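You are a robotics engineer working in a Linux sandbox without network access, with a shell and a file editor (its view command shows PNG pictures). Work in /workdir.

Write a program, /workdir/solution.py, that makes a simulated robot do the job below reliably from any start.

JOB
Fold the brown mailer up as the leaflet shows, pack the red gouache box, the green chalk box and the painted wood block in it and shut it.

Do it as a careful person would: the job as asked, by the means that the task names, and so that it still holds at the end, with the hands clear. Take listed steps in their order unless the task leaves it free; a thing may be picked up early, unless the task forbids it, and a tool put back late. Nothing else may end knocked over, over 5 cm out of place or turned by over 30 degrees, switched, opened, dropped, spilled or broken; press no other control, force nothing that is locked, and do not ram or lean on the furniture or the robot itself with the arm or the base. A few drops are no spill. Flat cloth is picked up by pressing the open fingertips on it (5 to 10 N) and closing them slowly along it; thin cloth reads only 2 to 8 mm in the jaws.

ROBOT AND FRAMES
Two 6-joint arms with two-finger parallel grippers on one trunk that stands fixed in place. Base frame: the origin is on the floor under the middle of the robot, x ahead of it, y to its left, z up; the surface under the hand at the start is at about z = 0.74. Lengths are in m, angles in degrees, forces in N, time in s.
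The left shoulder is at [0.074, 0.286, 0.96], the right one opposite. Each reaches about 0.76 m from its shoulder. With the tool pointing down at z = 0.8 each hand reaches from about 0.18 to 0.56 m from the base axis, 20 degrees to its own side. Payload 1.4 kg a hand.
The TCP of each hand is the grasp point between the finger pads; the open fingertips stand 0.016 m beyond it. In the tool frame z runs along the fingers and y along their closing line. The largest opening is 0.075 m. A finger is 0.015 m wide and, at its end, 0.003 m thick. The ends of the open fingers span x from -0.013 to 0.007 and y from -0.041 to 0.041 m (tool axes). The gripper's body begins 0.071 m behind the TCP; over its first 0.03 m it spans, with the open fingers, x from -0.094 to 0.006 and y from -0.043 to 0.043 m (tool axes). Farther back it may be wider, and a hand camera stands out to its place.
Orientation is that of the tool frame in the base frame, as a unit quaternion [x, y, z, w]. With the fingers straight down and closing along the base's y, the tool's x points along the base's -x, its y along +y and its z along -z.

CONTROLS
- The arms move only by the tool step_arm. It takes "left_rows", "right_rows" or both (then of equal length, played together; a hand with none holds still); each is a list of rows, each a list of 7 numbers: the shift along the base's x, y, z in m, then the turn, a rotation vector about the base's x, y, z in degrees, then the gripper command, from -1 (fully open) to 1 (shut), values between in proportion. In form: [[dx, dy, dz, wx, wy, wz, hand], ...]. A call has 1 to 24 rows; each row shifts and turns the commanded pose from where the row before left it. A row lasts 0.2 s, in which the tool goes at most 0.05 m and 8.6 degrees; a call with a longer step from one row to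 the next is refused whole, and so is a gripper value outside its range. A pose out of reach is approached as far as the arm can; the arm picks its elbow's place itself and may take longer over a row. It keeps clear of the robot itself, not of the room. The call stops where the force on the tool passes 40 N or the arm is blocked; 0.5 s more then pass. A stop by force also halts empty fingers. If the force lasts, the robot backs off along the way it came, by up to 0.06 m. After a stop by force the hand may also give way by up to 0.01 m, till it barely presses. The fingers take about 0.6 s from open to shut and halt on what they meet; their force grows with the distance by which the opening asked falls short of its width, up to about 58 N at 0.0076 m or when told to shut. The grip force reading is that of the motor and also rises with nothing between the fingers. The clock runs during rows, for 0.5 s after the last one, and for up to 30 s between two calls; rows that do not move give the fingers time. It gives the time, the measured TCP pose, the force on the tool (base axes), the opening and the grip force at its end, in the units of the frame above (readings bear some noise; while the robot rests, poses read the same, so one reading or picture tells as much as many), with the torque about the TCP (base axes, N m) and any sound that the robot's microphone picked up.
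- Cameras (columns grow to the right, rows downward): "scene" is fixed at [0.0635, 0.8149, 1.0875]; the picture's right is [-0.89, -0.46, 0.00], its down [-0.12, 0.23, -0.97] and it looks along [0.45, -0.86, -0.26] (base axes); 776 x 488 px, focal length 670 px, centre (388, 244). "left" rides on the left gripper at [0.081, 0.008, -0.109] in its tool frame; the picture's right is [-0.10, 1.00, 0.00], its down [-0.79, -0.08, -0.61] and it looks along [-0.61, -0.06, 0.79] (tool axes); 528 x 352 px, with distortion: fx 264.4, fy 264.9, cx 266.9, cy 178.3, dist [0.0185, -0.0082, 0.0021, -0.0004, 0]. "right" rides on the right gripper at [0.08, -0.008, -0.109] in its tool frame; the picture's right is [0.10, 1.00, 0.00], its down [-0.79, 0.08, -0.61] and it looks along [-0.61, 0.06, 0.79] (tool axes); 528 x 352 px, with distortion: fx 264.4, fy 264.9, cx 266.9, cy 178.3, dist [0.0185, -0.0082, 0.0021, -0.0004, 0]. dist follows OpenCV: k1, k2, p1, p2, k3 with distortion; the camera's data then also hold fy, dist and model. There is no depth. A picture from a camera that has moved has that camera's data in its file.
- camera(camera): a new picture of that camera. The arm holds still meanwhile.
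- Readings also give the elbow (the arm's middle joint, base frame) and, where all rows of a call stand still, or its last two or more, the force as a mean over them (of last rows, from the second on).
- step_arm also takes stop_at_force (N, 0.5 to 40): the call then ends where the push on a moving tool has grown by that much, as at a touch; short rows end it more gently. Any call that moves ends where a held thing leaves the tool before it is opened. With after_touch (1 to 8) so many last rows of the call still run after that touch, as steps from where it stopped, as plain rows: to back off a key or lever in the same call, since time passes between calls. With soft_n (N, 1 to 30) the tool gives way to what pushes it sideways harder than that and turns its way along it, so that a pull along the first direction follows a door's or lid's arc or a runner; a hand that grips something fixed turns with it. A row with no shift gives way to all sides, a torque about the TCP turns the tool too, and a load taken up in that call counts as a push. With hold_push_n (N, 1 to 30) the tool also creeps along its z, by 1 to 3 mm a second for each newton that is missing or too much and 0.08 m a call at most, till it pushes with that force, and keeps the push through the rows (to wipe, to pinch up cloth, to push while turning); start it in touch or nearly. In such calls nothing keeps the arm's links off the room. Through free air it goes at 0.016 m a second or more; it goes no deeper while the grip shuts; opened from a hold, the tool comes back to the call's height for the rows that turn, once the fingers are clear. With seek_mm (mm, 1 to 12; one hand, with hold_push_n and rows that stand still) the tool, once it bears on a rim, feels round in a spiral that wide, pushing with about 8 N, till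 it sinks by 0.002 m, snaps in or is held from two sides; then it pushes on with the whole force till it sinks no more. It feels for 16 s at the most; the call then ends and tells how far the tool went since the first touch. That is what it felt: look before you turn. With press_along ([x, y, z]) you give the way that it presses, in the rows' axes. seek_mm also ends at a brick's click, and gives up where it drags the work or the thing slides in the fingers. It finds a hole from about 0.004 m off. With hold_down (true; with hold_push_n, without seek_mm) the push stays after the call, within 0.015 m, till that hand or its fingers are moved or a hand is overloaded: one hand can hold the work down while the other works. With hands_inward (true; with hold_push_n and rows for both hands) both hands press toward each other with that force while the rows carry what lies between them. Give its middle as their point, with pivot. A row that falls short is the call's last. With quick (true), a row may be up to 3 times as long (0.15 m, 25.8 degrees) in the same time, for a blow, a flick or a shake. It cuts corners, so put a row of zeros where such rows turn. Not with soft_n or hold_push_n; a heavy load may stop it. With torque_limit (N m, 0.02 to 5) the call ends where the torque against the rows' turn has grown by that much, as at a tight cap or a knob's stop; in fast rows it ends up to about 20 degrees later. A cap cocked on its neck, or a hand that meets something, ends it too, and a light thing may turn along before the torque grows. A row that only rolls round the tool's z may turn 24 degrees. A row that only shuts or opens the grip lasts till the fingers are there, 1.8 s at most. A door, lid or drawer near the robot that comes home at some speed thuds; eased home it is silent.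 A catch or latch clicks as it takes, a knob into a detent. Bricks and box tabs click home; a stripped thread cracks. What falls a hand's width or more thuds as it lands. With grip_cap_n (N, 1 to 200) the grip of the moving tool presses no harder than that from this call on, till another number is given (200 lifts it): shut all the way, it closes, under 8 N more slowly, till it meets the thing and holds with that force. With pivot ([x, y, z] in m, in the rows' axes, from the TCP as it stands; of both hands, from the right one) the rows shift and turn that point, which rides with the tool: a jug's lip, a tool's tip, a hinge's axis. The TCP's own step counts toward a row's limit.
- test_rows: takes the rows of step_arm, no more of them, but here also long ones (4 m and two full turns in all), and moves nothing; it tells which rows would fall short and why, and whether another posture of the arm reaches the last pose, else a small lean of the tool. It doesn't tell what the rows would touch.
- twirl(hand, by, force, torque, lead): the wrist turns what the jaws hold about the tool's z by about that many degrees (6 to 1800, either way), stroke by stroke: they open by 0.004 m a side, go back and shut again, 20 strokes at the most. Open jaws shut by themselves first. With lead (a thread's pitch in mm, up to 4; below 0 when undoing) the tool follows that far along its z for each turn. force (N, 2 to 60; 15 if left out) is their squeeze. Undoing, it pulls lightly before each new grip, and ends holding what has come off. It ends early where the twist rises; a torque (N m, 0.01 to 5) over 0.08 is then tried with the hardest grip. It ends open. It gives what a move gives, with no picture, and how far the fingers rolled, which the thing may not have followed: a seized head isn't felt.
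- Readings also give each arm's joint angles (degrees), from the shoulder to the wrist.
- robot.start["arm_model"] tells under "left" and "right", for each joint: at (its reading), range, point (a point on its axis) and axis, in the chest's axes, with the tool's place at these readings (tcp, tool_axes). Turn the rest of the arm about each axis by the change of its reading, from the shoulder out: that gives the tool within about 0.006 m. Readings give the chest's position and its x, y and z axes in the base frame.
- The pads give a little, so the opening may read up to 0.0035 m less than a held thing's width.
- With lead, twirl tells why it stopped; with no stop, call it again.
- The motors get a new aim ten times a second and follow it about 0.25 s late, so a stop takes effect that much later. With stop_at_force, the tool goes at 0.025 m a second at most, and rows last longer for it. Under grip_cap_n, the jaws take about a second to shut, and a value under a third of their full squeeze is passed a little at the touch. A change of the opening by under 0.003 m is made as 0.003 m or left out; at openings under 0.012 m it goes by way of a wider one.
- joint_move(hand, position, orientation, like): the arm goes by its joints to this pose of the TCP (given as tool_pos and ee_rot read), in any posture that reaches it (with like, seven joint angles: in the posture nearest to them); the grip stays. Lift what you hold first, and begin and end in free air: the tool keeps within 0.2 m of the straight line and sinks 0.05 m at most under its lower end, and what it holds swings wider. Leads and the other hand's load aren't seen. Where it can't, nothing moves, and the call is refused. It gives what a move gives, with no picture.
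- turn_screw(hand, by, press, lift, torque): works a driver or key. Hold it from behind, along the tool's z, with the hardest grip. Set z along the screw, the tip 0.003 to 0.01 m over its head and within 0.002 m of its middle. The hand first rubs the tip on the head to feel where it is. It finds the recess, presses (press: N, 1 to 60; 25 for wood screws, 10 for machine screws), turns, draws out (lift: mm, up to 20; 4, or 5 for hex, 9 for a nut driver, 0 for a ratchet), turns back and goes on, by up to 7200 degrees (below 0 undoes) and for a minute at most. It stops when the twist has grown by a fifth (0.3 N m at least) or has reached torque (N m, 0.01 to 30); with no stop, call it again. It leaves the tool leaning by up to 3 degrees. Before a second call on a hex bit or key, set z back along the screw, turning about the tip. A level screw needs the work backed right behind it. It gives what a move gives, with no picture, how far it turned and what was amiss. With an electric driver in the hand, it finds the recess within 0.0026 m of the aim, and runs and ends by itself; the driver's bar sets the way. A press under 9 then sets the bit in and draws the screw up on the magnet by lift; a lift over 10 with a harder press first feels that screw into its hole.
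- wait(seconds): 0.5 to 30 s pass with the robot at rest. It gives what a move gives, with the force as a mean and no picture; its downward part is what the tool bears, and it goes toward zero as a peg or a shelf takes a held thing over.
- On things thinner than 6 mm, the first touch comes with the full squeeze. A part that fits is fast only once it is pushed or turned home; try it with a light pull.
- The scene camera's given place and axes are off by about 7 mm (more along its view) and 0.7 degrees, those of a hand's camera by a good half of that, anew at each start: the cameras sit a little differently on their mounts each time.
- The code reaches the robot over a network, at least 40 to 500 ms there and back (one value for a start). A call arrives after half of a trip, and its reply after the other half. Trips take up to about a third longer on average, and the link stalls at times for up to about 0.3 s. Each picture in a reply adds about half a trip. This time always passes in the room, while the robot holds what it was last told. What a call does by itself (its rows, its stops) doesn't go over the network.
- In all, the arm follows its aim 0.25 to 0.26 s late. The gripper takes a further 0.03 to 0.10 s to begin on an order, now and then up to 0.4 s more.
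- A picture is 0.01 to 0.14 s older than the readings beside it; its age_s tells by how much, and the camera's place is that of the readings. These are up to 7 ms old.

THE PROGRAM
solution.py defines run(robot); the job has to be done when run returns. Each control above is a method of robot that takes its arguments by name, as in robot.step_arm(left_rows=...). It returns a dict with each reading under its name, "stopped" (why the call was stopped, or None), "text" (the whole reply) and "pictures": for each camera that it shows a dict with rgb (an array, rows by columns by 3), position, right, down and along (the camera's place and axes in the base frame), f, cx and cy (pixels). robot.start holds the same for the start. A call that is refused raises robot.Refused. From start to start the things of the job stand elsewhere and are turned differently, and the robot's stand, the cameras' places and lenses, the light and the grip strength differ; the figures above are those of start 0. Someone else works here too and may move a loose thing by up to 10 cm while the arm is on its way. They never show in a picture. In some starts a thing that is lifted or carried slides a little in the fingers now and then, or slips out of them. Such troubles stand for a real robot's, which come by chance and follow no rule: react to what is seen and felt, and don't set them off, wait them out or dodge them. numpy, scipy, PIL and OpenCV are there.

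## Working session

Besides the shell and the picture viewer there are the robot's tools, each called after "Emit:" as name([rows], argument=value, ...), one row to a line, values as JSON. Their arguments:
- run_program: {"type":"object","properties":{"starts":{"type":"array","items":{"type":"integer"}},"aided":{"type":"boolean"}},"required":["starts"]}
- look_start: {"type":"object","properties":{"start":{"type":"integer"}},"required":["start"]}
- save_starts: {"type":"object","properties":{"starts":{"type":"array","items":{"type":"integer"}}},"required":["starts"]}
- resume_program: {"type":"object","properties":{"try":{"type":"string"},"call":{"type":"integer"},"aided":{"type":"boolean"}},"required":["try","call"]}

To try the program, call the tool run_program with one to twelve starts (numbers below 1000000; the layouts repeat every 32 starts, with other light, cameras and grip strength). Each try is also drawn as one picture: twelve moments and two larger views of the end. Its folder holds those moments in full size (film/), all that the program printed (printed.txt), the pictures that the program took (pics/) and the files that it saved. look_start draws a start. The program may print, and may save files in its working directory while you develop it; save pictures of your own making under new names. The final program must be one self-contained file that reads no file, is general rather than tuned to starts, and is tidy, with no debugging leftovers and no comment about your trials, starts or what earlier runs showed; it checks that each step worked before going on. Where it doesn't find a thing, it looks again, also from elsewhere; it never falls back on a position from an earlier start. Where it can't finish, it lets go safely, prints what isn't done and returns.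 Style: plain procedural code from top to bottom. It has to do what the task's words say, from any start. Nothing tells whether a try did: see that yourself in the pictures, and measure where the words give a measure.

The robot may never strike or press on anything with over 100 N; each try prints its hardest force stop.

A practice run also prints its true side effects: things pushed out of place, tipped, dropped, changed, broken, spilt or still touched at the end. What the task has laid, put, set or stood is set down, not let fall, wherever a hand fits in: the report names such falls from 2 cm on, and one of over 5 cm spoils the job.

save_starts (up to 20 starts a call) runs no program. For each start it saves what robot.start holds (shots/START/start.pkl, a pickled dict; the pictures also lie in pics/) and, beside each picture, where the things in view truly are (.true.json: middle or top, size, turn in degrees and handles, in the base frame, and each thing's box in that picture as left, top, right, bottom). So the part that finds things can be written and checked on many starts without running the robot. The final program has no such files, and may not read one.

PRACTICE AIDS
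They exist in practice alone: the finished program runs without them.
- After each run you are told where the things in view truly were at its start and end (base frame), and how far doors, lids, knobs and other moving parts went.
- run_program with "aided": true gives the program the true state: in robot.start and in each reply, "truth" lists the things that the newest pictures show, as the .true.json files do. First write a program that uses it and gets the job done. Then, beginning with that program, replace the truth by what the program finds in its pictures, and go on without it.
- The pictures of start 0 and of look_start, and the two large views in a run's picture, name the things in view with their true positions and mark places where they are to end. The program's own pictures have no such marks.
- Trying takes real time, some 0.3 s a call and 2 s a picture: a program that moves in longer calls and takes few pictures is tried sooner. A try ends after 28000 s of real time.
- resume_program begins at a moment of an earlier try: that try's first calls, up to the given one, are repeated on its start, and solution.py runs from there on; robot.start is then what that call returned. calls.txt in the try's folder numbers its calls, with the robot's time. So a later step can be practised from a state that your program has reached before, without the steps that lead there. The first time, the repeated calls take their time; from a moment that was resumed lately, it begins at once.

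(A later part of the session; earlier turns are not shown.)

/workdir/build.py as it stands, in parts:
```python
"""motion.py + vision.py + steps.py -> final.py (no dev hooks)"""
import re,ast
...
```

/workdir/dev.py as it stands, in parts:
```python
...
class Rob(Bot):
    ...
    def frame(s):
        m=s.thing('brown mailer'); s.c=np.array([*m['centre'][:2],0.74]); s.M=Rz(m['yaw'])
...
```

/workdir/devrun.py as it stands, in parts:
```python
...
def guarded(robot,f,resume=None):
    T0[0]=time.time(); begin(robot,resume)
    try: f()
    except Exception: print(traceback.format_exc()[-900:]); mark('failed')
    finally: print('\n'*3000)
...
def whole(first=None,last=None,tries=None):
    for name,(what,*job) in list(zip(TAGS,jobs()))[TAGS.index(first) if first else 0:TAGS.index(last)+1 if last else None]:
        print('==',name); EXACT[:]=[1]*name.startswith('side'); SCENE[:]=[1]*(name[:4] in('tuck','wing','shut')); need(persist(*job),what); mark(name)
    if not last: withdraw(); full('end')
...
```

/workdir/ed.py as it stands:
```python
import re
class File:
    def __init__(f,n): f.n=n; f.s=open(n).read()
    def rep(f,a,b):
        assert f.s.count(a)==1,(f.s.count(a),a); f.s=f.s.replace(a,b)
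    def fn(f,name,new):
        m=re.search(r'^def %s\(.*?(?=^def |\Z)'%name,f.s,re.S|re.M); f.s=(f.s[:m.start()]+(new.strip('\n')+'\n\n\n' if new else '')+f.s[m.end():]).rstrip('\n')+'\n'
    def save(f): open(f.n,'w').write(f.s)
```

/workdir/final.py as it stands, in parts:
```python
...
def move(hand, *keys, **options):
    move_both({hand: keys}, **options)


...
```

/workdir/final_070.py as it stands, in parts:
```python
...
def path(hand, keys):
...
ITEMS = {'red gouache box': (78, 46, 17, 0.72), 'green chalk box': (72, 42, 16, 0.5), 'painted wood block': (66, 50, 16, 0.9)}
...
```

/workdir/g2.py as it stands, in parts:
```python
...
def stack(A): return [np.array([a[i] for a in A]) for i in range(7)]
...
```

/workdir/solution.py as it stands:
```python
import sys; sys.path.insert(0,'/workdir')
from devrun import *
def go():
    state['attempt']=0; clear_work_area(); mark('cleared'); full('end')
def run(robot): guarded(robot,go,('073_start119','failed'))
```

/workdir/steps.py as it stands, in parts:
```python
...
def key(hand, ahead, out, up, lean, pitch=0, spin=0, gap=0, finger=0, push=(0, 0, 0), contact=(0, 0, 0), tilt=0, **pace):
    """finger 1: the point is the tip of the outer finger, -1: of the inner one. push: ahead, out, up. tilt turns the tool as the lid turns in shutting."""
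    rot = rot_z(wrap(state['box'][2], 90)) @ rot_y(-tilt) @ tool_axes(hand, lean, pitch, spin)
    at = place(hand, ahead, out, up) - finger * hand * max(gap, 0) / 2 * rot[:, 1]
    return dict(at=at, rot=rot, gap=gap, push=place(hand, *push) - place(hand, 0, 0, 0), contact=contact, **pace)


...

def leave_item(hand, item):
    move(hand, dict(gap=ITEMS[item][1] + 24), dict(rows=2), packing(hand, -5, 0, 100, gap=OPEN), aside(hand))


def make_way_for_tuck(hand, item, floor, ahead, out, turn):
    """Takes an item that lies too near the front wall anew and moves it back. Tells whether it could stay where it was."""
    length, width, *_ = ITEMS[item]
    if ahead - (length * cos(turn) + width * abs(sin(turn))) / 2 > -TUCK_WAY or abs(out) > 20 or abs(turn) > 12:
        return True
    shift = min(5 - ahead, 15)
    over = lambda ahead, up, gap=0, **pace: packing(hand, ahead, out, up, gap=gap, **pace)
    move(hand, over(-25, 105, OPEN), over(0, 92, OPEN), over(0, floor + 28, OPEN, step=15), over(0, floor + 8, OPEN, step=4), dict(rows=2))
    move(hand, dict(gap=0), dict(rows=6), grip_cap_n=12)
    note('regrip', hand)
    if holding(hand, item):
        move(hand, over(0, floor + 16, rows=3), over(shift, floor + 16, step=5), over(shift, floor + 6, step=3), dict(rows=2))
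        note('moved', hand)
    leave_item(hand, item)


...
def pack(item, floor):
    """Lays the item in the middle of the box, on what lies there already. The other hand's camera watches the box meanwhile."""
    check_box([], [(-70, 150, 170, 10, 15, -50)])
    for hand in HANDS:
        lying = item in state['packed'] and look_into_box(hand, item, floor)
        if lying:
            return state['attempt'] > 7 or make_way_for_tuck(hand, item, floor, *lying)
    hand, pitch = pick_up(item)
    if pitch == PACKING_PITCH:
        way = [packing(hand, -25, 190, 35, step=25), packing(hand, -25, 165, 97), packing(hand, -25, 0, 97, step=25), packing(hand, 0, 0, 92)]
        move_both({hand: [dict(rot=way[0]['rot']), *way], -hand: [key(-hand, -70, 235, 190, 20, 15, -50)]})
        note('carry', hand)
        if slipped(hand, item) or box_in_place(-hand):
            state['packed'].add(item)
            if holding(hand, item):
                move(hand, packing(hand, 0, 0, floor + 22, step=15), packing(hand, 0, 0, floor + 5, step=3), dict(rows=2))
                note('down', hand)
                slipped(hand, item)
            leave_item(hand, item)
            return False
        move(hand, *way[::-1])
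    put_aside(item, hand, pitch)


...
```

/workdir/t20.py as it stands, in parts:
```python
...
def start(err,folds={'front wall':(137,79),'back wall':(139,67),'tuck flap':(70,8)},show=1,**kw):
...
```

Emit:
resume_program(try="073_start119", call=276, aided=true)

```text
start 119: the program ran to its end; ended at 364 s after 34 calls; force stops 0; side effects: none; picture: runs/077_start119/film.png
truly, at the start (base frame, m): brown mailer middle [0.32, 0.168, 0.741], turned -131.0 degrees; red gouache box middle [0.222, -0.162, 0.748], turned -136.0 degrees; brown mailer inside top [0.323, 0.165, 0.743], turned -131.0 degrees; green chalk box middle [0.351, -0.154, 0.748], turned -6.0 degrees; painted wood block middle [0.287, 0.491, 0.748], turned -59.0 degrees; brown mailer right back ear middle [0.315, 0.024, 0.741], turned to 0.0 degrees (shut 90.0, open 0.0); brown mailer right wall top middle [0.214, 0.044, 0.741], turned to 0.0 degrees (shut 90.0, open 0.0); brown mailer right inner wall middle [0.19, 0.016, 0.741], turned to 0.0 degrees (shut 90.0, open 0.0); brown mailer right outer wall middle [0.239, 0.073, 0.741], turned to -0.0 degrees (shut 90.0, open 0.0); brown mailer right lid wing middle [0.388, -0.03, 0.741], turned to 0.0 degrees (shut 90.0, open 0.0); brown mailer back wall middle [0.39, 0.108, 0.741], turned to -0.0 degrees (shut 90.0, open 0.0); brown mailer right front ear middle [0.179, 0.141, 0.741], turned to -0.0 degrees (shut 90.0, open 0.0); brown mailer lid middle [0.457, 0.05, 0.741], turned to -0.0 degrees (shut 90.0, open 0.0); brown mailer left front ear middle [0.326, 0.312, 0.741], turned to -0.0 degrees (shut 90.0, open 0.0); brown mailer front wall middle [0.252, 0.227, 0.741], turned to 0.0 degrees (shut 90.0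, open 0.0); brown mailer left outer wall middle [0.402, 0.263, 0.741], turned to -0.0 degrees (shut 90.0, open 0.0)
truly, at the end (base frame, m): brown mailer middle [0.32, 0.168, 0.741], turned -131.0 degrees; red gouache box middle [0.376, -0.367, 0.748], turned -177.0 degrees; brown mailer inside top [0.323, 0.165, 0.743], turned -131.0 degrees; green chalk box middle [0.384, -0.471, 0.748], turned 1.0 degrees; painted wood block middle [0.287, 0.491, 0.748], turned -59.0 degrees; yellow cloth middle [0.526, -0.43, 0.758], its own corners [[0.471, -0.406, 0.741], [0.502, -0.515, 0.741], [0.563, -0.525, 0.741], [0.618, -0.314, 0.741]], 27% lying open; brown mailer left front ear middle [0.326, 0.312, 0.741], turned to -0.0 degrees (shut 90.0, open 0.0); brown mailer left outer wall middle [0.402, 0.263, 0.741], turned to -0.0 degrees (shut 90.0, open 0.0); brown mailer left wall top middle [0.427, 0.292, 0.741], turned to 0.0 degrees (shut 90.0, open 0.0); brown mailer left inner wall middle [0.451, 0.32, 0.741], turned to 0.0 degrees (shut 90.0, open 0.0); brown mailer front wall middle [0.252, 0.227, 0.741], turned to 0.0 degrees (shut 90.0, open 0.0); brown mailer left back ear middle [0.462, 0.195, 0.741], turned to 0.0 degrees (shut 90.0, open 0.0); brown mailer back wall middle [0.39, 0.108, 0.741], turned to -0.0 degrees (shut 90.0, open 0.0); brown mailer right front ear middle [0.179, 0.141, 0.741], turned to -0.0 degrees (shut 90.0, open 0.0); brown mailer left lid wing middle [0.526, 0.13, 0.741], turned to 0.0 degrees (shut 90.0, open 0.0); brown mailer right outer wall middle [0.239, 0.073, 0.741], turned to -0.0 degrees (shut 90.0, open 0.0)
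truly, parts that move: brown mailer right back ear turns from 90 (shut) to 0 (open) degrees: 0 at the start, 0 to 0 on the way, 0 at the end; brown mailer right wall top turns from 90 (shut) to 0 (open) degrees: 0 at the start, 0 to 0 on the way, 0 at the end; brown mailer right inner wall turns from 90 (shut) to 0 (open) degrees: 0 at the start, 0 to 0 on the way, 0 at the end; brown mailer right outer wall turns from 90 (shut) to 0 (open) degrees: -0 at the start, -0 to -0 on the way, -0 at the end; brown mailer right lid wing turns from 90 (shut) to 0 (open) degrees: 0 at the start, 0 to 0 on the way, 0 at the end; brown mailer back wall turns from 90 (shut) to 0 (open) degrees: -0 at the start, -0 to -0 on the way, -0 at the end; brown mailer right front ear turns from 90 (shut) to 0 (open) degrees: -0 at the start, -0 to -0 on the way, -0 at the end; brown mailer lid turns from 90 (shut) to 0 (open) degrees: -0 at the start, -0 to -0 on the way, -0 at the end
```

```bash
cd /workdir && cp final_070.py solution.py; grep -v '^$' runs/077_start119/printed.txt | cut -c1-300; ls runs/073_start118/*.pkl; grep MARK runs/073_start118/printed.txt
```

```text
294 326 hover  r e(-4,-4,2) w1 F(1,2,0) g75 box(3,1,0)
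         red g score 0.72 at [ 180.9 -117.5   47. ] err [-8.1 -1.5  0. ] grip [ 32.1 -27.   26. ]
295 333 grasp  r e(-4,0,2) w1 F(1,0,4) g47
298 342 parked r e(0,-3,1) w7 F(3,-1,0) g75 margin-5
302 348 hover  r e(-3,-4,2) w1 F(-1,2,0) g75 margin-6
         green score 1.25 at [ 338.3 -156.2  174.5] err [-12.7  -2.2   0.5] grip [-6.3 15.   0. ]
303 354 grasp  r e(-2,1,2) w1 F(-1,0,6) g41
307 363 parked r e(5,-2,2) w2 F(0,0,-2) g75
MARK cleared call 307 real 61
310 363 end    box(3,1,0)
runs/073_start118/back.pkl
runs/073_start118/box.pkl
runs/073_start118/cleared.pkl
runs/073_start118/ears+1.pkl
runs/073_start118/ears-1.pkl
runs/073_start118/edge.pkl
runs/073_start118/front.pkl
runs/073_start118/gre.pkl
runs/073_start118/pai.pkl
runs/073_start118/red.pkl
runs/073_start118/shut.pkl
runs/073_start118/side+1.pkl
runs/073_start118/side-1.pkl
runs/073_start118/survey.pkl
runs/073_start118/tuck.pkl
runs/073_start118/turn.pkl
runs/073_start118/wing+1.pkl
runs/073_start118/wing-1.pkl
MARK survey call 36 real 49
MARK cleared call 60 real 101
MARK turn call 162 real 314
MARK edge call 175 real 374
MARK back call 200 real 502
MARK front call 212 real 540
MARK box call 223 real 568
MARK ears+1 call 256 real 678
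MARK ears-1 call 286 real 772
MARK side+1 call 331 real 918
MARK side-1 call 378 real 1032
MARK red call 397 real 1066
MARK gre call 417 real 1102
MARK pai call 436 real 1133
MARK tuck call 457 real 1187
MARK wing+1 call 485 real 1283
MARK wing-1 call 502 real 1352
MARK shut call 528 real 1420
```

```bash
cd /workdir && cat drys dry.py | head -40; cat > near.py <<'EOF'
import sys; sys.path.insert(0,'/workdir')
from devrun import *
import inspect
def run(robot):
    k=int(abs(robot.start['left_tool_pos'][0])*1e4)%3; bad=list(ITEMS)[k]; print('FORCED',bad)
    old=steps.packing
    def packing(hand,ahead,out,up,**more):
        fr=inspect.stack()[1]
        if fr.function=='pack' and fr.frame.f_locals['item']==bad and ahead==0 and up<90: ahead=-14
        return old(hand,ahead,out,up,**more)
    steps.packing=packing
    guarded(robot,lambda:whole())
EOF
cp near.py solution.py; ./drys 3 6 2>&1 | tail -60; cp final_070.py solution.py
```

```text
#!/bin/bash
# drys N N N ...  (two at a time)
printf '%s\n' "$@" | xargs -P2 -I{} sh -c 'python3 dry.py {} > /tmp/d{}.txt 2>&1'
for n in "$@"; do echo "--- $n: $(grep MARK /tmp/d$n.txt | tail -1)"; grep -E "Trying|Trouble|WRONG|Error|STOP|centred|platform|leaflet| end " /tmp/d$n.txt | cut -c1-150; done
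"""run solution.py on the stand-in through the same wrapper"""
import sys,os,runpy; sys.path.insert(0,'/workdir')
from sim import Sim
n=int(sys.argv[1]); d='/tmp/dry%d'%n
os.makedirs(d,exist_ok=True); os.chdir(d)
import devrun
devrun.OVERRIDE[:]=[1]; s=Sim(n,err=1,seed=n); s.cards={(0,0):0}; devrun.SHOW[0]=4
mark=devrun.mark
def both(name): mark(name); devrun.save('d%d_%s'%(n,name))
devrun.mark=both
runpy.run_path('/workdir/solution.py')['run'](s)
--- 3: MARK shut call 423 real 248
236 472 centred r e(0,2,1) w0 F(0,0,0) g15 F=85  {rf1|F 7 rf-1|F 9} <>
         agree 778/1 tuck 6/27 err[-1.2  1.2  0.2]  WRONG tuck
         agree 839/1 wing-1 66/104 err[ 0.2  1.6 -0.1]  WRONG wing-1
         agree 712/1 wing+1 125/104 err[-0.7  1.2  0.4]  WRONG wing+1
397 783 centred l e(1,3,0) w1 F(0,0,0) g15 F=86 box(4,1,0)  {lf1|F 8 lf-1|F 9} <>
         agree 710/1 wing+1 126/104 err[-1.   1.2 -0.2]  WRONG wing+1
         agree 952/1 lid 90/90 tuck 120/89 err[-0.6  1.   0.3]  WRONG tuck
432 836 end    F=84 B=91 Lid=90 T=89 rbe=90 rfe=90 rO=90 rt=90 rI=90 rW=104 lbe=90 lfe=90 lO=90 lt=90 lI=90 lW=104 box(1,-1,0)  {} <>
--- 6: MARK shut call 501 real 364
Trying again: the fingers missed the front wall
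254 494 centred r e(0,2,0) w0 F(0,0,0) g15 F=84 box(7,3,1)  {rf1|F 6 rf-1|F 9} <lbe|lt 175>
         agree 701/1 tuck -6/28 err[-1.2 -2.9 -0.3]  WRONG tuck
         agree 722/1 tuck 44/70 err[-1.1 -2.6 -0.2]  WRONG tuck
401 782 centred l e(1,1,1) w0 F(0,0,0) g15 F=84 box(0,2,0)  {lf1|F 8 lf-1|F 10} <rbe|rO 6 rbe|rt 198 lbe|lt 175>
         agree 718/1 tuck 50/69 err[-1.  -3.  -0.4]  WRONG tuck
         agree 720/1 wing-1 35/103 err[-1.2 -2.7 -0.2]  WRONG wing-1
443 858 centred r e(0,2,0) w0 F(0,0,0) g15 F=84 box(0,2,1)  {rf1|F 8 rf-1|F 9} <rbe|rO 6 rbe|rt 197 lbe|lt 175>
         agree 703/1 wing-1 30/103 err[-1.4 -2.9 -0.3]  WRONG wing-1
         agree 699/1 wing+1 -1/21 err[-1.2 -3.  -0.2]  WRONG wing+1
         agree 670/1 wing+1 33/104 err[-1.2 -3.3 -0.3]  WRONG wing+1
510 971 end    F=84 B=82 Lid=87 T=87 rbe=90 rfe=90 rO=90 rt=83 rI=90 rW=104 lbe=90 lfe=90 lO=90 lt=83 lI=90 lW=103 box(-11,4,2)  {} <rbe|rO 6 rbe|rt 1
```

```bash
cd /workdir && head -1 /tmp/d3.txt; sed -n '/== red/,/== tuck/p' /tmp/d3.txt | cut -c1-170; sed -n '/== shut/,$p' /tmp/d3.txt | grep -v '^$' | cut -c1-170
```

```text
FORCED green chalk box
== red
279 546 look    {} <>
         agree 406/1  err[-1.3  1.4  0.2] 
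282 553 hover  r e(0,0,0) w0 F(0,0,0) g75  {} <>
         red g score 1.27 at [ 390.5 -368.5    0.2] err [ 1.6 -1.2 -0. ] grip [ 0. 33.  0.]
283 558 grasp  r e(2,0,1) w1 F(0,0,0) g46  {rf1|red gouache box 12 rf-1|red gouache box 12} <>
285 564 carry  r e(2,2,-4) w0 F(0,0,0) g46  {rf1|red gouache box 13 rf-1|red gouache box 12} <>
286 564 still 219 [ 0.3  2.4 -0.6]  {rf1|red gouache box 12 rf-1|red gouache box 6} <>
287 567 down   r e(2,2,2) w0 F(-1,1,4) g46  {rf1|red gouache box 12 rf-1|red gouache box 12} <>
291 574 look   box(0,-2,0)  {rf1|red gouache box 6 rf-1|red gouache box 12} <>
         agree 368/1  err[ 0.2  1.5 -0.1] 
294 579 inbox  l e(0,0,0) w0 F(0,0,0) g0  {} <>
         red g score 1.31 err [0.  1.9 0.5] from box [-2.8 -3.4  0. ] [(12, 0)]
MARK red call 294 real 168
== gre
297 581 look    {} <>
         agree 369/1  err[0.9 1.4 0.2] 
300 588 hover  r e(0,1,1) w0 F(0,0,0) g75  {} <>
         green score 1.91 at [ 480.9 -431.8   -0. ] err [ 0.1 -0.2  0.1] grip [ 0. 33.  0.]
301 594 grasp  r e(2,-1,0) w1 F(-2,1,5) g42  {rf-1|green chalk box 12 rf1|green chalk box 13} <>
303 600 carry  r e(2,2,-4) w0 F(0,0,0) g43  {rf1|green chalk box 13 rf-1|green chalk box 12} <>
304 600 still 216 [-1.9  1.9 -0.7]  {rf1|green chalk box 12 rf-1|green chalk box 12} <>
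305 603 down   r e(4,-5,7) w2 F(-1,0,3) g43  {rf1|green chalk box 12 rf-1|green chalk box 12} <>
309 610 look    {rf1|green chalk box 12 rf-1|green chalk box 12} <>
         agree 369/1  err[ 0.1  1.7 -0. ] 
312 615 inbox  l e(0,0,0) w0 F(0,0,0) g0  {} <>
         green score 1.96 err [0.5 6.4 0.5] from box [-12.4   1.2   0. ] [(28, 0)]
314 622 regrip l e(3,0,-1) w1 F(0,0,0) g42 CLEAR-2  {lf-1|green chalk box 12 lf1|green chalk box 12} <>
315 625 moved  l e(1,-1,2) w0 F(0,0,1) g42 CLEAR22  {lf1|green chalk box 13 lf-1|green chalk box 12} <>
319 631 look   CLEAR9  {lf1|green chalk box 12 lf-1|green chalk box 12} <>
         agree 367/1  err[0.8 1.3 0.2] 
322 636 inbox  l e(1,0,0) w0 F(0,0,0) g0  {} <>
         green score 1.98 err [ 2.   5.9 -0.4] from box [1.8 7.4 0.8] [(28, 0)]
MARK gre call 322 real 179
== pai
325 639 look    {} <>
         agree 358/1  err[0.7 1.7 0.2] 
329 649 hover  l e(-2,-1,-3) w1 F(0,0,0) g75  {} <>
         paint score 0.99 at [465.  423.5 102.2] err [-1.  -0.5  0.2] grip [102.  33.   0.]
330 654 grasp  l e(0,3,-1) w0 F(0,-1,2) g50  {lf1|painted wood block 6 lf-1|painted wood block 12} <>
333 664 carry  l e(2,3,-4) w0 F(0,0,0) g51  {lf1|painted wood block 12 lf-1|painted wood block 12} <>
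334 664 still 196 [-0.  -1.7  0.5]  {lf1|painted wood block 12 lf-1|painted wood block 12} <>
335 667 down   l e(5,-1,5) w1 F(0,0,2) g51  {lf1|painted wood block 12 lf-1|painted wood block 12} <>
339 673 look    {lf1|painted wood block 12 lf-1|painted wood block 12} <>
         agree 391/1  err[0.1 1.  0.3] 
342 678 inbox  l e(0,0,0) w0 F(0,0,0) g0 CLEAR43  {} <>
         paint score 1.08 err [1.5 4.5 0. ] from box [1.6 2.5 0.5] [(44, 0)]
MARK pai call 342 real 187
== tuck
== shut
409 792 look    {} <>
         agree 1088/1 lid -9/2 tuck 75/69 err[-1.1  1.   0.1] 
411 799 V      r e(-1,0,3) w1 F(-2,2,6) g43 B=92 Lid=22 T=113 margin5  {rf-1|Lid 8 rf1|T 12} <>
412 801 L46    r e(0,1,-2) w1 F(-1,0,2) g43 Lid=44 box(1,-2,-1)  {rf1|T 12 rf-1|Lid 9} <>
413 804 L70 71 r e(3,2,-3) w1 F(-1,-2,2) g42 Lid=67 box(5,-4,-2) margin0  {rf1|T 11 rf-1|Lid 9} <>
414 806 open   r e(0,4,-4) w1 F(1,1,3) g64 Lid=77 T=99  {rf1|T 10 rf-1|Lid 11} <>
415 808 down   r e(3,4,-3) w2 F(-2,4,10) g75 B=90 Lid=92 T=88 box(4,-5,-3)  {rf-1|Lid 10} <>
417 821 free   r e(-1,1,-1) w1 F(0,0,0) g0  {rf-1|Lid 13} <>
423 826 look   box(1,-1,0)  {} <>
         agree 952/1 lid 90/90 tuck 120/89 err[-0.6  1.   0.3]  WRONG tuck
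MARK shut call 423 real 248
432 836 end    F=84 B=91 Lid=90 T=89 rbe=90 rfe=90 rO=90 rt=90 rI=90 rW=104 lbe=90 lfe=90 lO=90 lt=90 lI=90 lW=104 box(1,-1,0)  {} <>
```

```bash
cd /workdir && cat > p.py <<'EOF'
from ed import File
f=File('steps.py')
f.rep('''def leave_item(hand, item):''','''def watching(hand):
    return key(hand, -70, 235, 190, 20, 15, -50)


def leave_item(hand, item):''')
f.rep('''    move(hand, over(-25, 105, OPEN), over(0, 92, OPEN),''','''    move(-hand, watching(-hand))
    move(hand, over(-25, 105, OPEN), over(0, 92, OPEN),''')
f.rep('''-hand: [key(-hand, -70, 235, 190, 20, 15, -50)]})''','''-hand: [watching(-hand)]})''')
f.save()
EOF
python3 p.py; cp near.py solution.py; ./drys 3 2>&1 | head -1; sed -n '/== gre/,/== pai/p' /tmp/d3.txt | cut -c1-150 | tail -9
```

```text
--- 3: MARK shut call 414 real 238
         green score 1.96 err [0.5 6.4 0.5] from box [-12.4   1.2   0. ] [(28, 0)]
315 623 regrip l e(2,0,-1) w1 F(0,0,1) g42  {lf-1|green chalk box 12 lf1|green chalk box 12} <>
316 626 moved  l e(1,-1,2) w0 F(0,0,1) g42  {lf1|green chalk box 12 lf-1|green chalk box 12} <>
320 633 look    {lf1|green chalk box 12 lf-1|green chalk box 12} <>
         agree 390/1  err[0.3 1.  0.2] 
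323 638 inbox  l e(1,0,0) w0 F(0,0,0) g0 CLEAR42  {} <>
         green score 1.99 err [ 1.6  5.6 -0.1] from box [1.7 7.4 0.5] [(28, 0)]
MARK gre call 323 real 174
== pai
```

Emit:
run_program(starts=[26,27,28,29,30,31,32,33,34,35,54,55], aided=true)

```text
start 26: the program ran to its end; ended at 1006 s after 463 calls; force stops 0; side effects: none; picture: runs/078_start26/film.png
truly, at the start (base frame, m): brown mailer middle [0.416, -0.035, 0.741], turned -79.0 degrees; red gouache box middle [0.329, -0.369, 0.748], turned -175.0 degrees; brown mailer inside top [0.42, -0.034, 0.743], turned -79.0 degrees; green chalk box middle [0.482, -0.409, 0.748], turned 159.0 degrees; painted wood block middle [0.448, 0.294, 0.748], turned -103.0 degrees; brown mailer right front ear middle [0.35, -0.163, 0.741], turned to -0.0 degrees (shut 90.0, open 0.0); brown mailer right wall top middle [0.448, -0.195, 0.741], turned to 0.0 degrees (shut 90.0, open 0.0); brown mailer right inner wall middle [0.456, -0.232, 0.741], turned to 0.0 degrees (shut 90.0, open 0.0); brown mailer right outer wall middle [0.441, -0.158, 0.741], turned to -0.0 degrees (shut 90.0, open 0.0); brown mailer left front ear middle [0.305, 0.057, 0.741], turned to -0.0 degrees (shut 90.0, open 0.0); brown mailer front wall middle [0.327, -0.053, 0.741], turned to 0.0 degrees (shut 90.0, open 0.0); brown mailer right back ear middle [0.526, -0.128, 0.741], turned to 0.0 degrees (shut 90.0, open 0.0); brown mailer left outer wall middle [0.391, 0.088, 0.741], turned to -0.0 degrees (shut 90.0, open 0.0); brown mailer left wall top middle [0.383, 0.125, 0.741], turned to 0.0 degrees (shut 90.0, open 0.0); brown mailer left inner wall middle [0.376, 0.161, 0.741], turned to 0.0 degrees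 (shut 90.0, open 0.0); brown mailer back wall middle [0.505, -0.017, 0.741], turned to -0.0 degrees (shut 90.0, open 0.0)
truly, at the end (base frame, m): brown mailer right wall top middle [0.386, -0.086, 0.81], turned to 92.9 degrees (shut 90.0, open 0.0); brown mailer left wall top middle [0.391, 0.09, 0.811], turned to 84.8 degrees (shut 90.0, open 0.0); brown mailer left front ear middle [0.36, 0.09, 0.775], turned to 89.5 degrees (shut 90.0, open 0.0); brown mailer right outer wall middle [0.386, -0.089, 0.776], turned to 89.6 degrees (shut 90.0, open 0.0); brown mailer left outer wall middle [0.391, 0.093, 0.776], turned to 89.6 degrees (shut 90.0, open 0.0); brown mailer right inner wall middle [0.386, -0.082, 0.776], turned to 86.5 degrees (shut 90.0, open 0.0); brown mailer right lid wing middle [0.388, -0.074, 0.783], turned to 97.9 degrees (shut 90.0, open 0.0); brown mailer left lid wing middle [0.393, 0.078, 0.783], turned to 97.6 degrees (shut 90.0, open 0.0); brown mailer lid middle [0.389, 0.002, 0.808], turned to 91.5 degrees (shut 90.0, open 0.0); brown mailer front wall middle [0.332, 0.004, 0.776], turned to 89.4 degrees (shut 90.0, open 0.0); brown mailer back wall middle [0.445, 0.0, 0.776], turned to 90.9 degrees (shut 90.0, open 0.0); blue t-shirt middle [0.631, 0.538, 0.772], its own corners (two of the hem, then the upper outer ends) [[0.635, 0.459, 0.741], [0.627, 0.531, 0.741], [0.729, 0.587, 0.741], [0.554, 0.483, 0.741]], the middle of its top edge [0.653, 0.622, 0.745], 21% lying open
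truly, parts that move: brown mailer right front ear turns from 90 (shut) to 0 (open) degrees: -0 at the start, -7.1 to 172 on the way, 89.5 at the end; brown mailer right wall top turns from 90 (shut) to 0 (open) degrees: 0 at the start, 0 to 94.1 on the way, 92.9 at the end; brown mailer right inner wall turns from 90 (shut) to 0 (open) degrees: 0 at the start, 0 to 133.5 on the way, 86.5 at the end; brown mailer right outer wall turns from 90 (shut) to 0 (open) degrees: -0 at the start, -0 to 90.4 on the way, 89.6 at the end; brown mailer left front ear turns from 90 (shut) to 0 (open) degrees: -0 at the start, -7.1 to 171.4 on the way, 89.5 at the end; brown mailer front wall turns from 90 (shut) to 0 (open) degrees: 0 at the start, 0 to 138.5 on the way, 89.4 at the end; brown mailer right back ear turns from 90 (shut) to 0 (open) degrees: 0 at the start, -14.7 to 154.6 on the way, 89.5 at the end; brown mailer left outer wall turns from 90 (shut) to 0 (open) degrees: -0 at the start, -0 to 92.9 on the way, 89.6 at the end

start 27: the program ran to its end; ended at 1021 s after 497 calls; force stops 0; side effects: none; picture: runs/078_start27/film.png
truly, at the start (base frame, m): brown mailer middle [0.464, 0.01, 0.741], turned -158.0 degrees; red gouache box middle [0.402, -0.345, 0.748], turned -77.0 degrees; brown mailer inside top [0.466, 0.006, 0.743], turned -158.0 degrees; green chalk box middle [0.512, -0.354, 0.748], turned 28.0 degrees; painted wood block middle [0.448, 0.341, 0.748], turned 45.0 degrees; blue t-shirt middle [0.631, 0.588, 0.772], its own corners (two of the hem, then the upper outer ends) [[0.636, 0.509, 0.741], [0.627, 0.581, 0.741], [0.729, 0.637, 0.741], [0.554, 0.533, 0.741]], the middle of its top edge [0.653, 0.672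, 0.745], 21% lying open; yellow cloth middle [0.627, -0.575, 0.761], its own corners [[0.569, -0.55, 0.741], [0.599, -0.66, 0.741], [0.658, -0.665, 0.741], [0.722, -0.463, 0.741]], 27% lying open; brown mailer right lid wing middle [0.436, -0.197, 0.741], turned to 0.0 degrees (shut 90.0, open 0.0)
truly, at the end (base frame, m): brown mailer left wall top middle [0.4, 0.087, 0.811], turned to 84.0 degrees (shut 90.0, open 0.0); brown mailer right wall top middle [0.393, -0.088, 0.811], turned to 88.3 degrees (shut 90.0, open 0.0); brown mailer left front ear middle [0.368, 0.088, 0.775], turned to 89.5 degrees (shut 90.0, open 0.0); brown mailer left outer wall middle [0.4, 0.09, 0.776], turned to 89.6 degrees (shut 90.0, open 0.0); brown mailer right outer wall middle [0.393, -0.091, 0.776], turned to 89.6 degrees (shut 90.0, open 0.0); brown mailer left inner wall middle [0.4, 0.083, 0.777], turned to 95.4 degrees (shut 90.0, open 0.0); brown mailer left lid wing middle [0.401, 0.076, 0.783], turned to 96.5 degrees (shut 90.0, open 0.0); brown mailer right lid wing middle [0.395, -0.077, 0.783], turned to 97.4 degrees (shut 90.0, open 0.0); brown mailer lid middle [0.397, 0.0, 0.808], turned to 91.3 degrees (shut 90.0, open 0.0); brown mailer front wall middle [0.34, 0.002, 0.776], turned to 89.3 degrees (shut 90.0, open 0.0); brown mailer back wall middle [0.452, -0.003, 0.776], turned to 91.1 degrees (shut 90.0, open 0.0); yellow cloth middle [0.627, -0.575, 0.761], its own corners [[0.569, -0.55, 0.741], [0.599, -0.66, 0.741], [0.658, -0.665, 0.741], [0.722, -0.463, 0.741]], 27% lying open; blue t-shirt middle [0.631, 0.588, 0.772], its own corners (two of the hem, then the upper outer ends) [[0.636, 0.509, 0.741], [0.627, 0.581, 0.741], [0.729, 0.637, 0.741],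 [0.554, 0.533, 0.741]], the middle of its top edge [0.653, 0.672, 0.745], 21% lying open
truly, parts that move: brown mailer right lid wing turns from 90 (shut) to 0 (open) degrees: 0 at the start, 0 to 172 on the way, 97.4 at the end; brown mailer right back ear turns from 90 (shut) to 0 (open) degrees: 0 at the start, -10.9 to 155.9 on the way, 89.5 at the end; brown mailer right wall top turns from 90 (shut) to 0 (open) degrees: 0 at the start, -0.2 to 88.6 on the way, 88.3 at the end; brown mailer right inner wall turns from 90 (shut) to 0 (open) degrees: 0 at the start, 0 to 136.8 on the way, 91.1 at the end; brown mailer right outer wall turns from 90 (shut) to 0 (open) degrees: -0 at the start, -0 to 90.4 on the way, 89.6 at the end; brown mailer front wall turns from 90 (shut) to 0 (open) degrees: 0 at the start, 0 to 136.3 on the way, 89.3 at the end; brown mailer back wall turns from 90 (shut) to 0 (open) degrees: -0 at the start, -0 to 140.3 on the way, 91.1 at the end; brown mailer right front ear turns from 90 (shut) to 0 (open) degrees: -0 at the start, -3.2 to 170.7 on the way, 89.5 at the end

start 28: the program ran to its end; ended at 1058 s after 447 calls; force stops 0; side effects: none; picture: runs/078_start28/film.png
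truly, at the start (base frame, m): brown mailer middle [0.375, 0.114, 0.741], turned -92.0 degrees; red gouache box middle [0.326, -0.273, 0.748], turned -150.0 degrees; brown mailer inside top [0.379, 0.114, 0.743], turned -92.0 degrees; green chalk box middle [0.458, -0.255, 0.748], turned -82.0 degrees; painted wood block middle [0.335, 0.425, 0.748], turned 107.0 degrees; brown mailer right inner wall middle [0.369, -0.086, 0.741], turned to 0.0 degrees (shut 90.0, open 0.0); brown mailer right wall top middle [0.37, -0.049, 0.741], turned to 0.0 degrees (shut 90.0, open 0.0); brown mailer right outer wall middle [0.371, -0.011, 0.741], turned to -0.0 degrees (shut 90.0, open 0.0); brown mailer right front ear middle [0.282, 0.004, 0.741], turned to -0.0 degrees (shut 90.0, open 0.0); brown mailer left front ear middle [0.288, 0.229, 0.741], turned to -0.0 degrees (shut 90.0, open 0.0); brown mailer left outer wall middle [0.378, 0.24, 0.741], turned to -0.0 degrees (shut 90.0, open 0.0); brown mailer left wall top middle [0.379, 0.277, 0.741], turned to 0.0 degrees (shut 90.0, open 0.0); brown mailer left inner wall middle [0.38, 0.315, 0.741], turned to 0.0 degrees (shut 90.0, open 0.0); brown mailer front wall middle [0.284, 0.117, 0.741], turned to 0.0 degrees (shut 90.0, open 0.0); brown mailer right back ear middle [0.461, -0.001, 0.741], turned to 0.0 degrees (shut 90.0, open 0.0); brown mailer left back ear middle [0.467, 0.224, 0.741], turned to 0.0 degrees (shut 90.0, open 0.0)
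truly, at the end (base frame, m): brown mailer right wall top middle [0.379, -0.093, 0.81], turned to 92.9 degrees (shut 90.0, open 0.0); brown mailer left wall top middle [0.405, 0.08, 0.811], turned to 85.8 degrees (shut 90.0, open 0.0); brown mailer right outer wall middle [0.378, -0.096, 0.776], turned to 89.6 degrees (shut 90.0, open 0.0); brown mailer right inner wall middle [0.379, -0.089, 0.776], turned to 86.5 degrees (shut 90.0, open 0.0); brown mailer right lid wing middle [0.382, -0.082, 0.783], turned to 98.3 degrees (shut 90.0, open 0.0); brown mailer left front ear middle [0.373, 0.085, 0.775], turned to 89.5 degrees (shut 90.0, open 0.0); brown mailer left outer wall middle [0.405, 0.084, 0.776], turned to 89.6 degrees (shut 90.0, open 0.0); brown mailer left inner wall middle [0.404, 0.077, 0.777], turned to 93.5 degrees (shut 90.0, open 0.0); brown mailer left lid wing middle [0.404, 0.068, 0.783], turned to 98.6 degrees (shut 90.0, open 0.0); brown mailer lid middle [0.392, -0.006, 0.808], turned to 91.4 degrees (shut 90.0, open 0.0); yellow cloth middle [0.578, -0.475, 0.761], its own corners [[0.519, -0.45, 0.741], [0.549, -0.56, 0.741], [0.608, -0.565, 0.741], [0.672, -0.362, 0.741]], 27% lying open; brown mailer front wall middle [0.335, 0.002, 0.776], turned to 89.3 degrees (shut 90.0, open 0.0); brown mailer back wall middle [0.447, -0.015, 0.776], turned to 91.0 degrees (shut 90.0, open 0.0)
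truly, parts that move: brown mailer right inner wall turns from 90 (shut) to 0 (open) degrees: 0 at the start, 0 to 132.4 on the way, 86.5 at the end; brown mailer right wall top turns from 90 (shut) to 0 (open) degrees: 0 at the start, -0.3 to 94 on the way, 92.9 at the end; brown mailer right outer wall turns from 90 (shut) to 0 (open) degrees: -0 at the start, -0 to 90.4 on the way, 89.6 at the end; brown mailer right front ear turns from 90 (shut) to 0 (open) degrees: -0 at the start, -6.8 to 171.8 on the way, 89.5 at the end; brown mailer left front ear turns from 90 (shut) to 0 (open) degrees: -0 at the start, -6.8 to 172 on the way, 89.5 at the end; brown mailer left outer wall turns from 90 (shut) to 0 (open) degrees: -0 at the start, -0 to 92.9 on the way, 89.6 at the end; brown mailer left wall top turns from 90 (shut) to 0 (open) degrees: 0 at the start, -1.1 to 87.1 on the way, 85.8 at the end; brown mailer left inner wall turns from 90 (shut) to 0 (open) degrees: 0 at the start, 0 to 126.6 on the way, 93.5 at the end

start 29: the program ran to its end; ended at 1121 s after 452 calls; force stops 0; side effects: none; picture: runs/078_start29/film.png
truly, at the start (base frame, m): brown mailer middle [0.312, 0.015, 0.741], turned -48.0 degrees; red gouache box middle [0.296, -0.361, 0.748], turned -173.0 degrees; brown mailer inside top [0.315, 0.018, 0.743], turned -48.0 degrees; green chalk box middle [0.422, -0.412, 0.748], turned -151.0 degrees; painted wood block middle [0.286, 0.293, 0.748], turned 9.0 degrees; brown mailer left outer wall middle [0.227, 0.108, 0.741], turned to -0.0 degrees (shut 90.0, open 0.0); brown mailer right front ear middle [0.322, -0.128, 0.741], turned to -0.0 degrees (shut 90.0, open 0.0); brown mailer left back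 ear middle [0.302, 0.159, 0.741], turned to 0.0 degrees (shut 90.0, open 0.0); brown mailer left wall top middle [0.202, 0.136, 0.741], turned to 0.0 degrees (shut 90.0, open 0.0); brown mailer left front ear middle [0.17, 0.038, 0.741], turned to -0.0 degrees (shut 90.0, open 0.0); brown mailer back wall middle [0.379, 0.077, 0.741], turned to -0.0 degrees (shut 90.0, open 0.0); brown mailer front wall middle [0.245, -0.046, 0.741], turned to 0.0 degrees (shut 90.0, open 0.0); brown mailer left inner wall middle [0.177, 0.164, 0.741], turned to 0.0 degrees (shut 90.0, open 0.0); brown mailer right inner wall middle [0.447, -0.133, 0.741], turned to 0.0 degrees (shut 90.0, open 0.0); brown mailer right wall top middle [0.422, -0.105, 0.741], turned to 0.0 degrees (shut 90.0, open 0.0); brown mailer right outer wall middle [0.396, -0.077, 0.741], turned to -0.0 degrees (shut 90.0, open 0.0)
truly, at the end (base frame, m): brown mailer right wall top middle [0.391, -0.086, 0.81], turned to 93.0 degrees (shut 90.0, open 0.0); brown mailer left wall top middle [0.409, 0.088, 0.811], turned to 85.3 degrees (shut 90.0, open 0.0); brown mailer left front ear middle [0.377, 0.091, 0.775], turned to 89.5 degrees (shut 90.0, open 0.0); brown mailer right outer wall middle [0.391, -0.09, 0.776], turned to 89.6 degrees (shut 90.0, open 0.0); brown mailer left outer wall middle [0.409, 0.091, 0.776], turned to 89.6 degrees (shut 90.0, open 0.0); brown mailer left inner wall middle [0.408, 0.084, 0.777], turned to 94.1 degrees (shut 90.0, open 0.0); brown mailer right lid wing middle [0.394, -0.074, 0.783], turned to 99.4 degrees (shut 90.0, open 0.0); brown mailer left lid wing middle [0.409, 0.075, 0.783], turned to 99.8 degrees (shut 90.0, open 0.0); blue t-shirt middle [0.531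, 0.538, 0.772], its own corners (two of the hem, then the upper outer ends) [[0.535, 0.459, 0.741], [0.527, 0.531, 0.741], [0.629, 0.587, 0.741], [0.454, 0.483, 0.741]], the middle of its top edge [0.553, 0.622, 0.745], 21% lying open; brown mailer lid middle [0.4, 0.001, 0.808], turned to 91.4 degrees (shut 90.0, open 0.0); brown mailer front wall middle [0.343, 0.007, 0.776], turned to 89.4 degrees (shut 90.0, open 0.0); brown mailer back wall middle [0.456, -0.005, 0.776], turned to 91.0 degrees (shut 90.0, open 0.0); yellow cloth middle [0.527, -0.625, 0.761], its own corners [[0.469, -0.6, 0.741], [0.499, -0.71, 0.741], [0.558, -0.715, 0.741], [0.622, -0.513, 0.741]], 27% lying open
truly, parts that move: brown mailer left outer wall turns from 90 (shut) to 0 (open) degrees: -0 at the start, -0 to 92.7 on the way, 89.6 at the end; brown mailer right front ear turns from 90 (shut) to 0 (open) degrees: -0 at the start, -3.8 to 170.4 on the way, 89.5 at the end; brown mailer left back ear turns from 90 (shut) to 0 (open) degrees: 0 at the start, -0.8 to 156.9 on the way, 89.5 at the end; brown mailer left wall top turns from 90 (shut) to 0 (open) degrees: 0 at the start, -1.4 to 86.6 on the way, 85.3 at the end; brown mailer left front ear turns from 90 (shut) to 0 (open) degrees: -0 at the start, -3.8 to 172 on the way, 89.5 at the end; brown mailer back wall turns from 90 (shut) to 0 (open) degrees: -0 at the start, -0 to 141.6 on the way, 91 at the end; brown mailer front wall turns from 90 (shut) to 0 (open) degrees: 0 at the start, 0 to 136.7 on the way, 89.4 at the end; brown mailer left inner wall turns from 90 (shut) to 0 (open) degrees: 0 at the start, -0.1 to 134.4 on the way, 94.1 at the end

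start 30: the program ran to its end; ended at 901 s after 432 calls; force stops 0; side effects: none; picture: runs/078_start30/film.png
truly, at the start (base frame, m): brown mailer middle [0.436, 0.027, 0.741], turned -12.0 degrees; red gouache box middle [0.374, -0.356, 0.748], turned -4.0 degrees; brown mailer inside top [0.436, 0.031, 0.743], turned -12.0 degrees; green chalk box middle [0.491, -0.345, 0.748], turned 1.0 degrees; painted wood block middle [0.386, 0.364, 0.748], turned 132.0 degrees; brown mailer left back ear middle [0.345, 0.139, 0.741], turned to 0.0 degrees (shut 90.0, open 0.0); brown mailer left outer wall middle [0.313, 0.054, 0.741], turned to -0.0 degrees (shut 90.0, open 0.0); brown mailer left wall top middle [0.276, 0.062, 0.741], turned to -0.0 degrees (shut 90.0, open 0.0); brown mailer left inner wall middle [0.24, 0.07, 0.741], turned to -0.0 degrees (shut 90.0, open 0.0); brown mailer left lid wing middle [0.371, 0.225, 0.741], turned to 0.0 degrees (shut 90.0, open 0.0); brown mailer back wall middle [0.455, 0.116, 0.741], turned to -0.0 degrees (shut 90.0, open 0.0); brown mailer left front ear middle [0.306, -0.037, 0.741], turned to -0.0 degrees (shut 90.0, open 0.0); brown mailer lid middle [0.474, 0.203, 0.741], turned to -0.0 degrees (shut 90.0, open 0.0); brown mailer front wall middle [0.416, -0.062, 0.741], turned to 0.0 degrees (shut 90.0, open 0.0); brown mailer tuck flap middle [0.492, 0.287, 0.741], turned to -0.0 degrees (shut 90.0, open 0.0); brown mailer right back ear middle [0.565, 0.091, 0.741], turned to 0.0 degrees (shut 90.0, open 0.0)
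truly, at the end (base frame, m): brown mailer right wall top middle [0.395, -0.089, 0.81], turned to 93.0 degrees (shut 90.0, open 0.0); brown mailer left wall top middle [0.398, 0.086, 0.81], turned to 93.1 degrees (shut 90.0, open 0.0); brown mailer right front ear middle [0.364, -0.089, 0.775], turned to 89.5 degrees (shut 90.0, open 0.0); brown mailer right outer wall middle [0.395, -0.093, 0.776], turned to 89.6 degrees (shut 90.0, open 0.0); brown mailer left front ear middle [0.366, 0.086, 0.775], turned to 89.5 degrees (shut 90.0, open 0.0); brown mailer left outer wall middle [0.398, 0.089, 0.776], turned to 89.6 degrees (shut 90.0, open 0.0); brown mailer left inner wall middle [0.398, 0.082, 0.776], turned to 86.3 degrees (shut 90.0, open 0.0); brown mailer right lid wing middle [0.397, -0.078, 0.783], turned to 98.4 degrees (shut 90.0, open 0.0); brown mailer left lid wing middle [0.399, 0.074, 0.783], turned to 98.0 degrees (shut 90.0, open 0.0); brown mailer lid middle [0.397, -0.002, 0.808], turned to 91.4 degrees (shut 90.0, open 0.0); brown mailer front wall middle [0.34, -0.001, 0.776], turned to 89.4 degrees (shut 90.0, open 0.0); brown mailer back wall middle [0.452, -0.003, 0.776], turned to 91.0 degrees (shut 90.0, open 0.0); yellow cloth middle [0.627, -0.575, 0.761], its own corners [[0.569, -0.55, 0.741], [0.599, -0.66, 0.741], [0.658, -0.665, 0.741], [0.722, -0.463, 0.741]], 27% lying open; blue t-shirt middle [0.631, 0.588, 0.772], its own corners (two of the hem, then the upper outer ends) [[0.636, 0.509, 0.741], [0.627, 0.581, 0.741], [0.729, 0.637, 0.741], [0.554, 0.533, 0.741]], the middle of its top edge [0.653, 0.672, 0.745], 21% lying open
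truly, parts that move: brown mailer left back ear turns from 90 (shut) to 0 (open) degrees: 0 at the start, -0.8 to 158.4 on the way, 89.5 at the end; brown mailer left outer wall turns from 90 (shut) to 0 (open) degrees: -0 at the start, -0 to 93.2 on the way, 89.6 at the end; brown mailer left wall top turns from 90 (shut) to 0 (open) degrees: -0 at the start, -0.3 to 94.1 on the way, 93.1 at the end; brown mailer left inner wall turns from 90 (shut) to 0 (open) degrees: -0 at the start, -0 to 131.1 on the way, 86.3 at the end; brown mailer left lid wing turns from 90 (shut) to 0 (open) degrees: 0 at the start, -1.4 to 172 on the way, 98 at the end; brown mailer back wall turns from 90 (shut) to 0 (open) degrees: -0 at the start, -0 to 140.6 on the way, 91 at the end; brown mailer left front ear turns from 90 (shut) to 0 (open) degrees: -0 at the start, -4.2 to 170.3 on the way, 89.5 at the end; brown mailer lid turns from 90 (shut) to 0 (open) degrees: -0 at the start, -1.3 to 91.4 on the way, 91.4 at the end

start 31: the program ran to its end; ended at 969 s after 457 calls; force stops 0; side effects: none; picture: runs/078_start31/film.png
truly, at the start (base frame, m): brown mailer middle [0.461, 0.073, 0.741], turned -55.0 degrees; red gouache box middle [0.364, -0.3, 0.748], turned -88.0 degrees; brown mailer inside top [0.464, 0.076, 0.743], turned -55.0 degrees; green chalk box middle [0.507, -0.37, 0.748], turned 71.0 degrees; painted wood block middle [0.383, 0.357, 0.748], turned -168.0 degrees; brown mailer left front ear middle [0.323, 0.115, 0.741], turned to -0.0 degrees (shut 90.0, open 0.0); brown mailer left outer wall middle [0.389, 0.176, 0.741], turned to -0.0 degrees (shut 90.0, open 0.0); brown mailer left wall top middle [0.367, 0.207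, 0.741], turned to 0.0 degrees (shut 90.0, open 0.0); brown mailer front wall middle [0.386, 0.022, 0.741], turned to 0.0 degrees (shut 90.0, open 0.0); brown mailer left inner wall middle [0.346, 0.238, 0.741], turned to 0.0 degrees (shut 90.0, open 0.0); brown mailer left back ear middle [0.47, 0.217, 0.741], turned to 0.0 degrees (shut 90.0, open 0.0); brown mailer back wall middle [0.535, 0.126, 0.741], turned to -0.0 degrees (shut 90.0, open 0.0); brown mailer right front ear middle [0.451, -0.07, 0.741], turned to -0.0 degrees (shut 90.0, open 0.0); brown mailer right outer wall middle [0.532, -0.03, 0.741], turned to -0.0 degrees (shut 90.0, open 0.0); brown mailer left lid wing middle [0.548, 0.263, 0.741], turned to 0.0 degrees (shut 90.0, open 0.0); brown mailer right wall top middle [0.554, -0.061, 0.741], turned to 0.0 degrees (shut 90.0, open 0.0)
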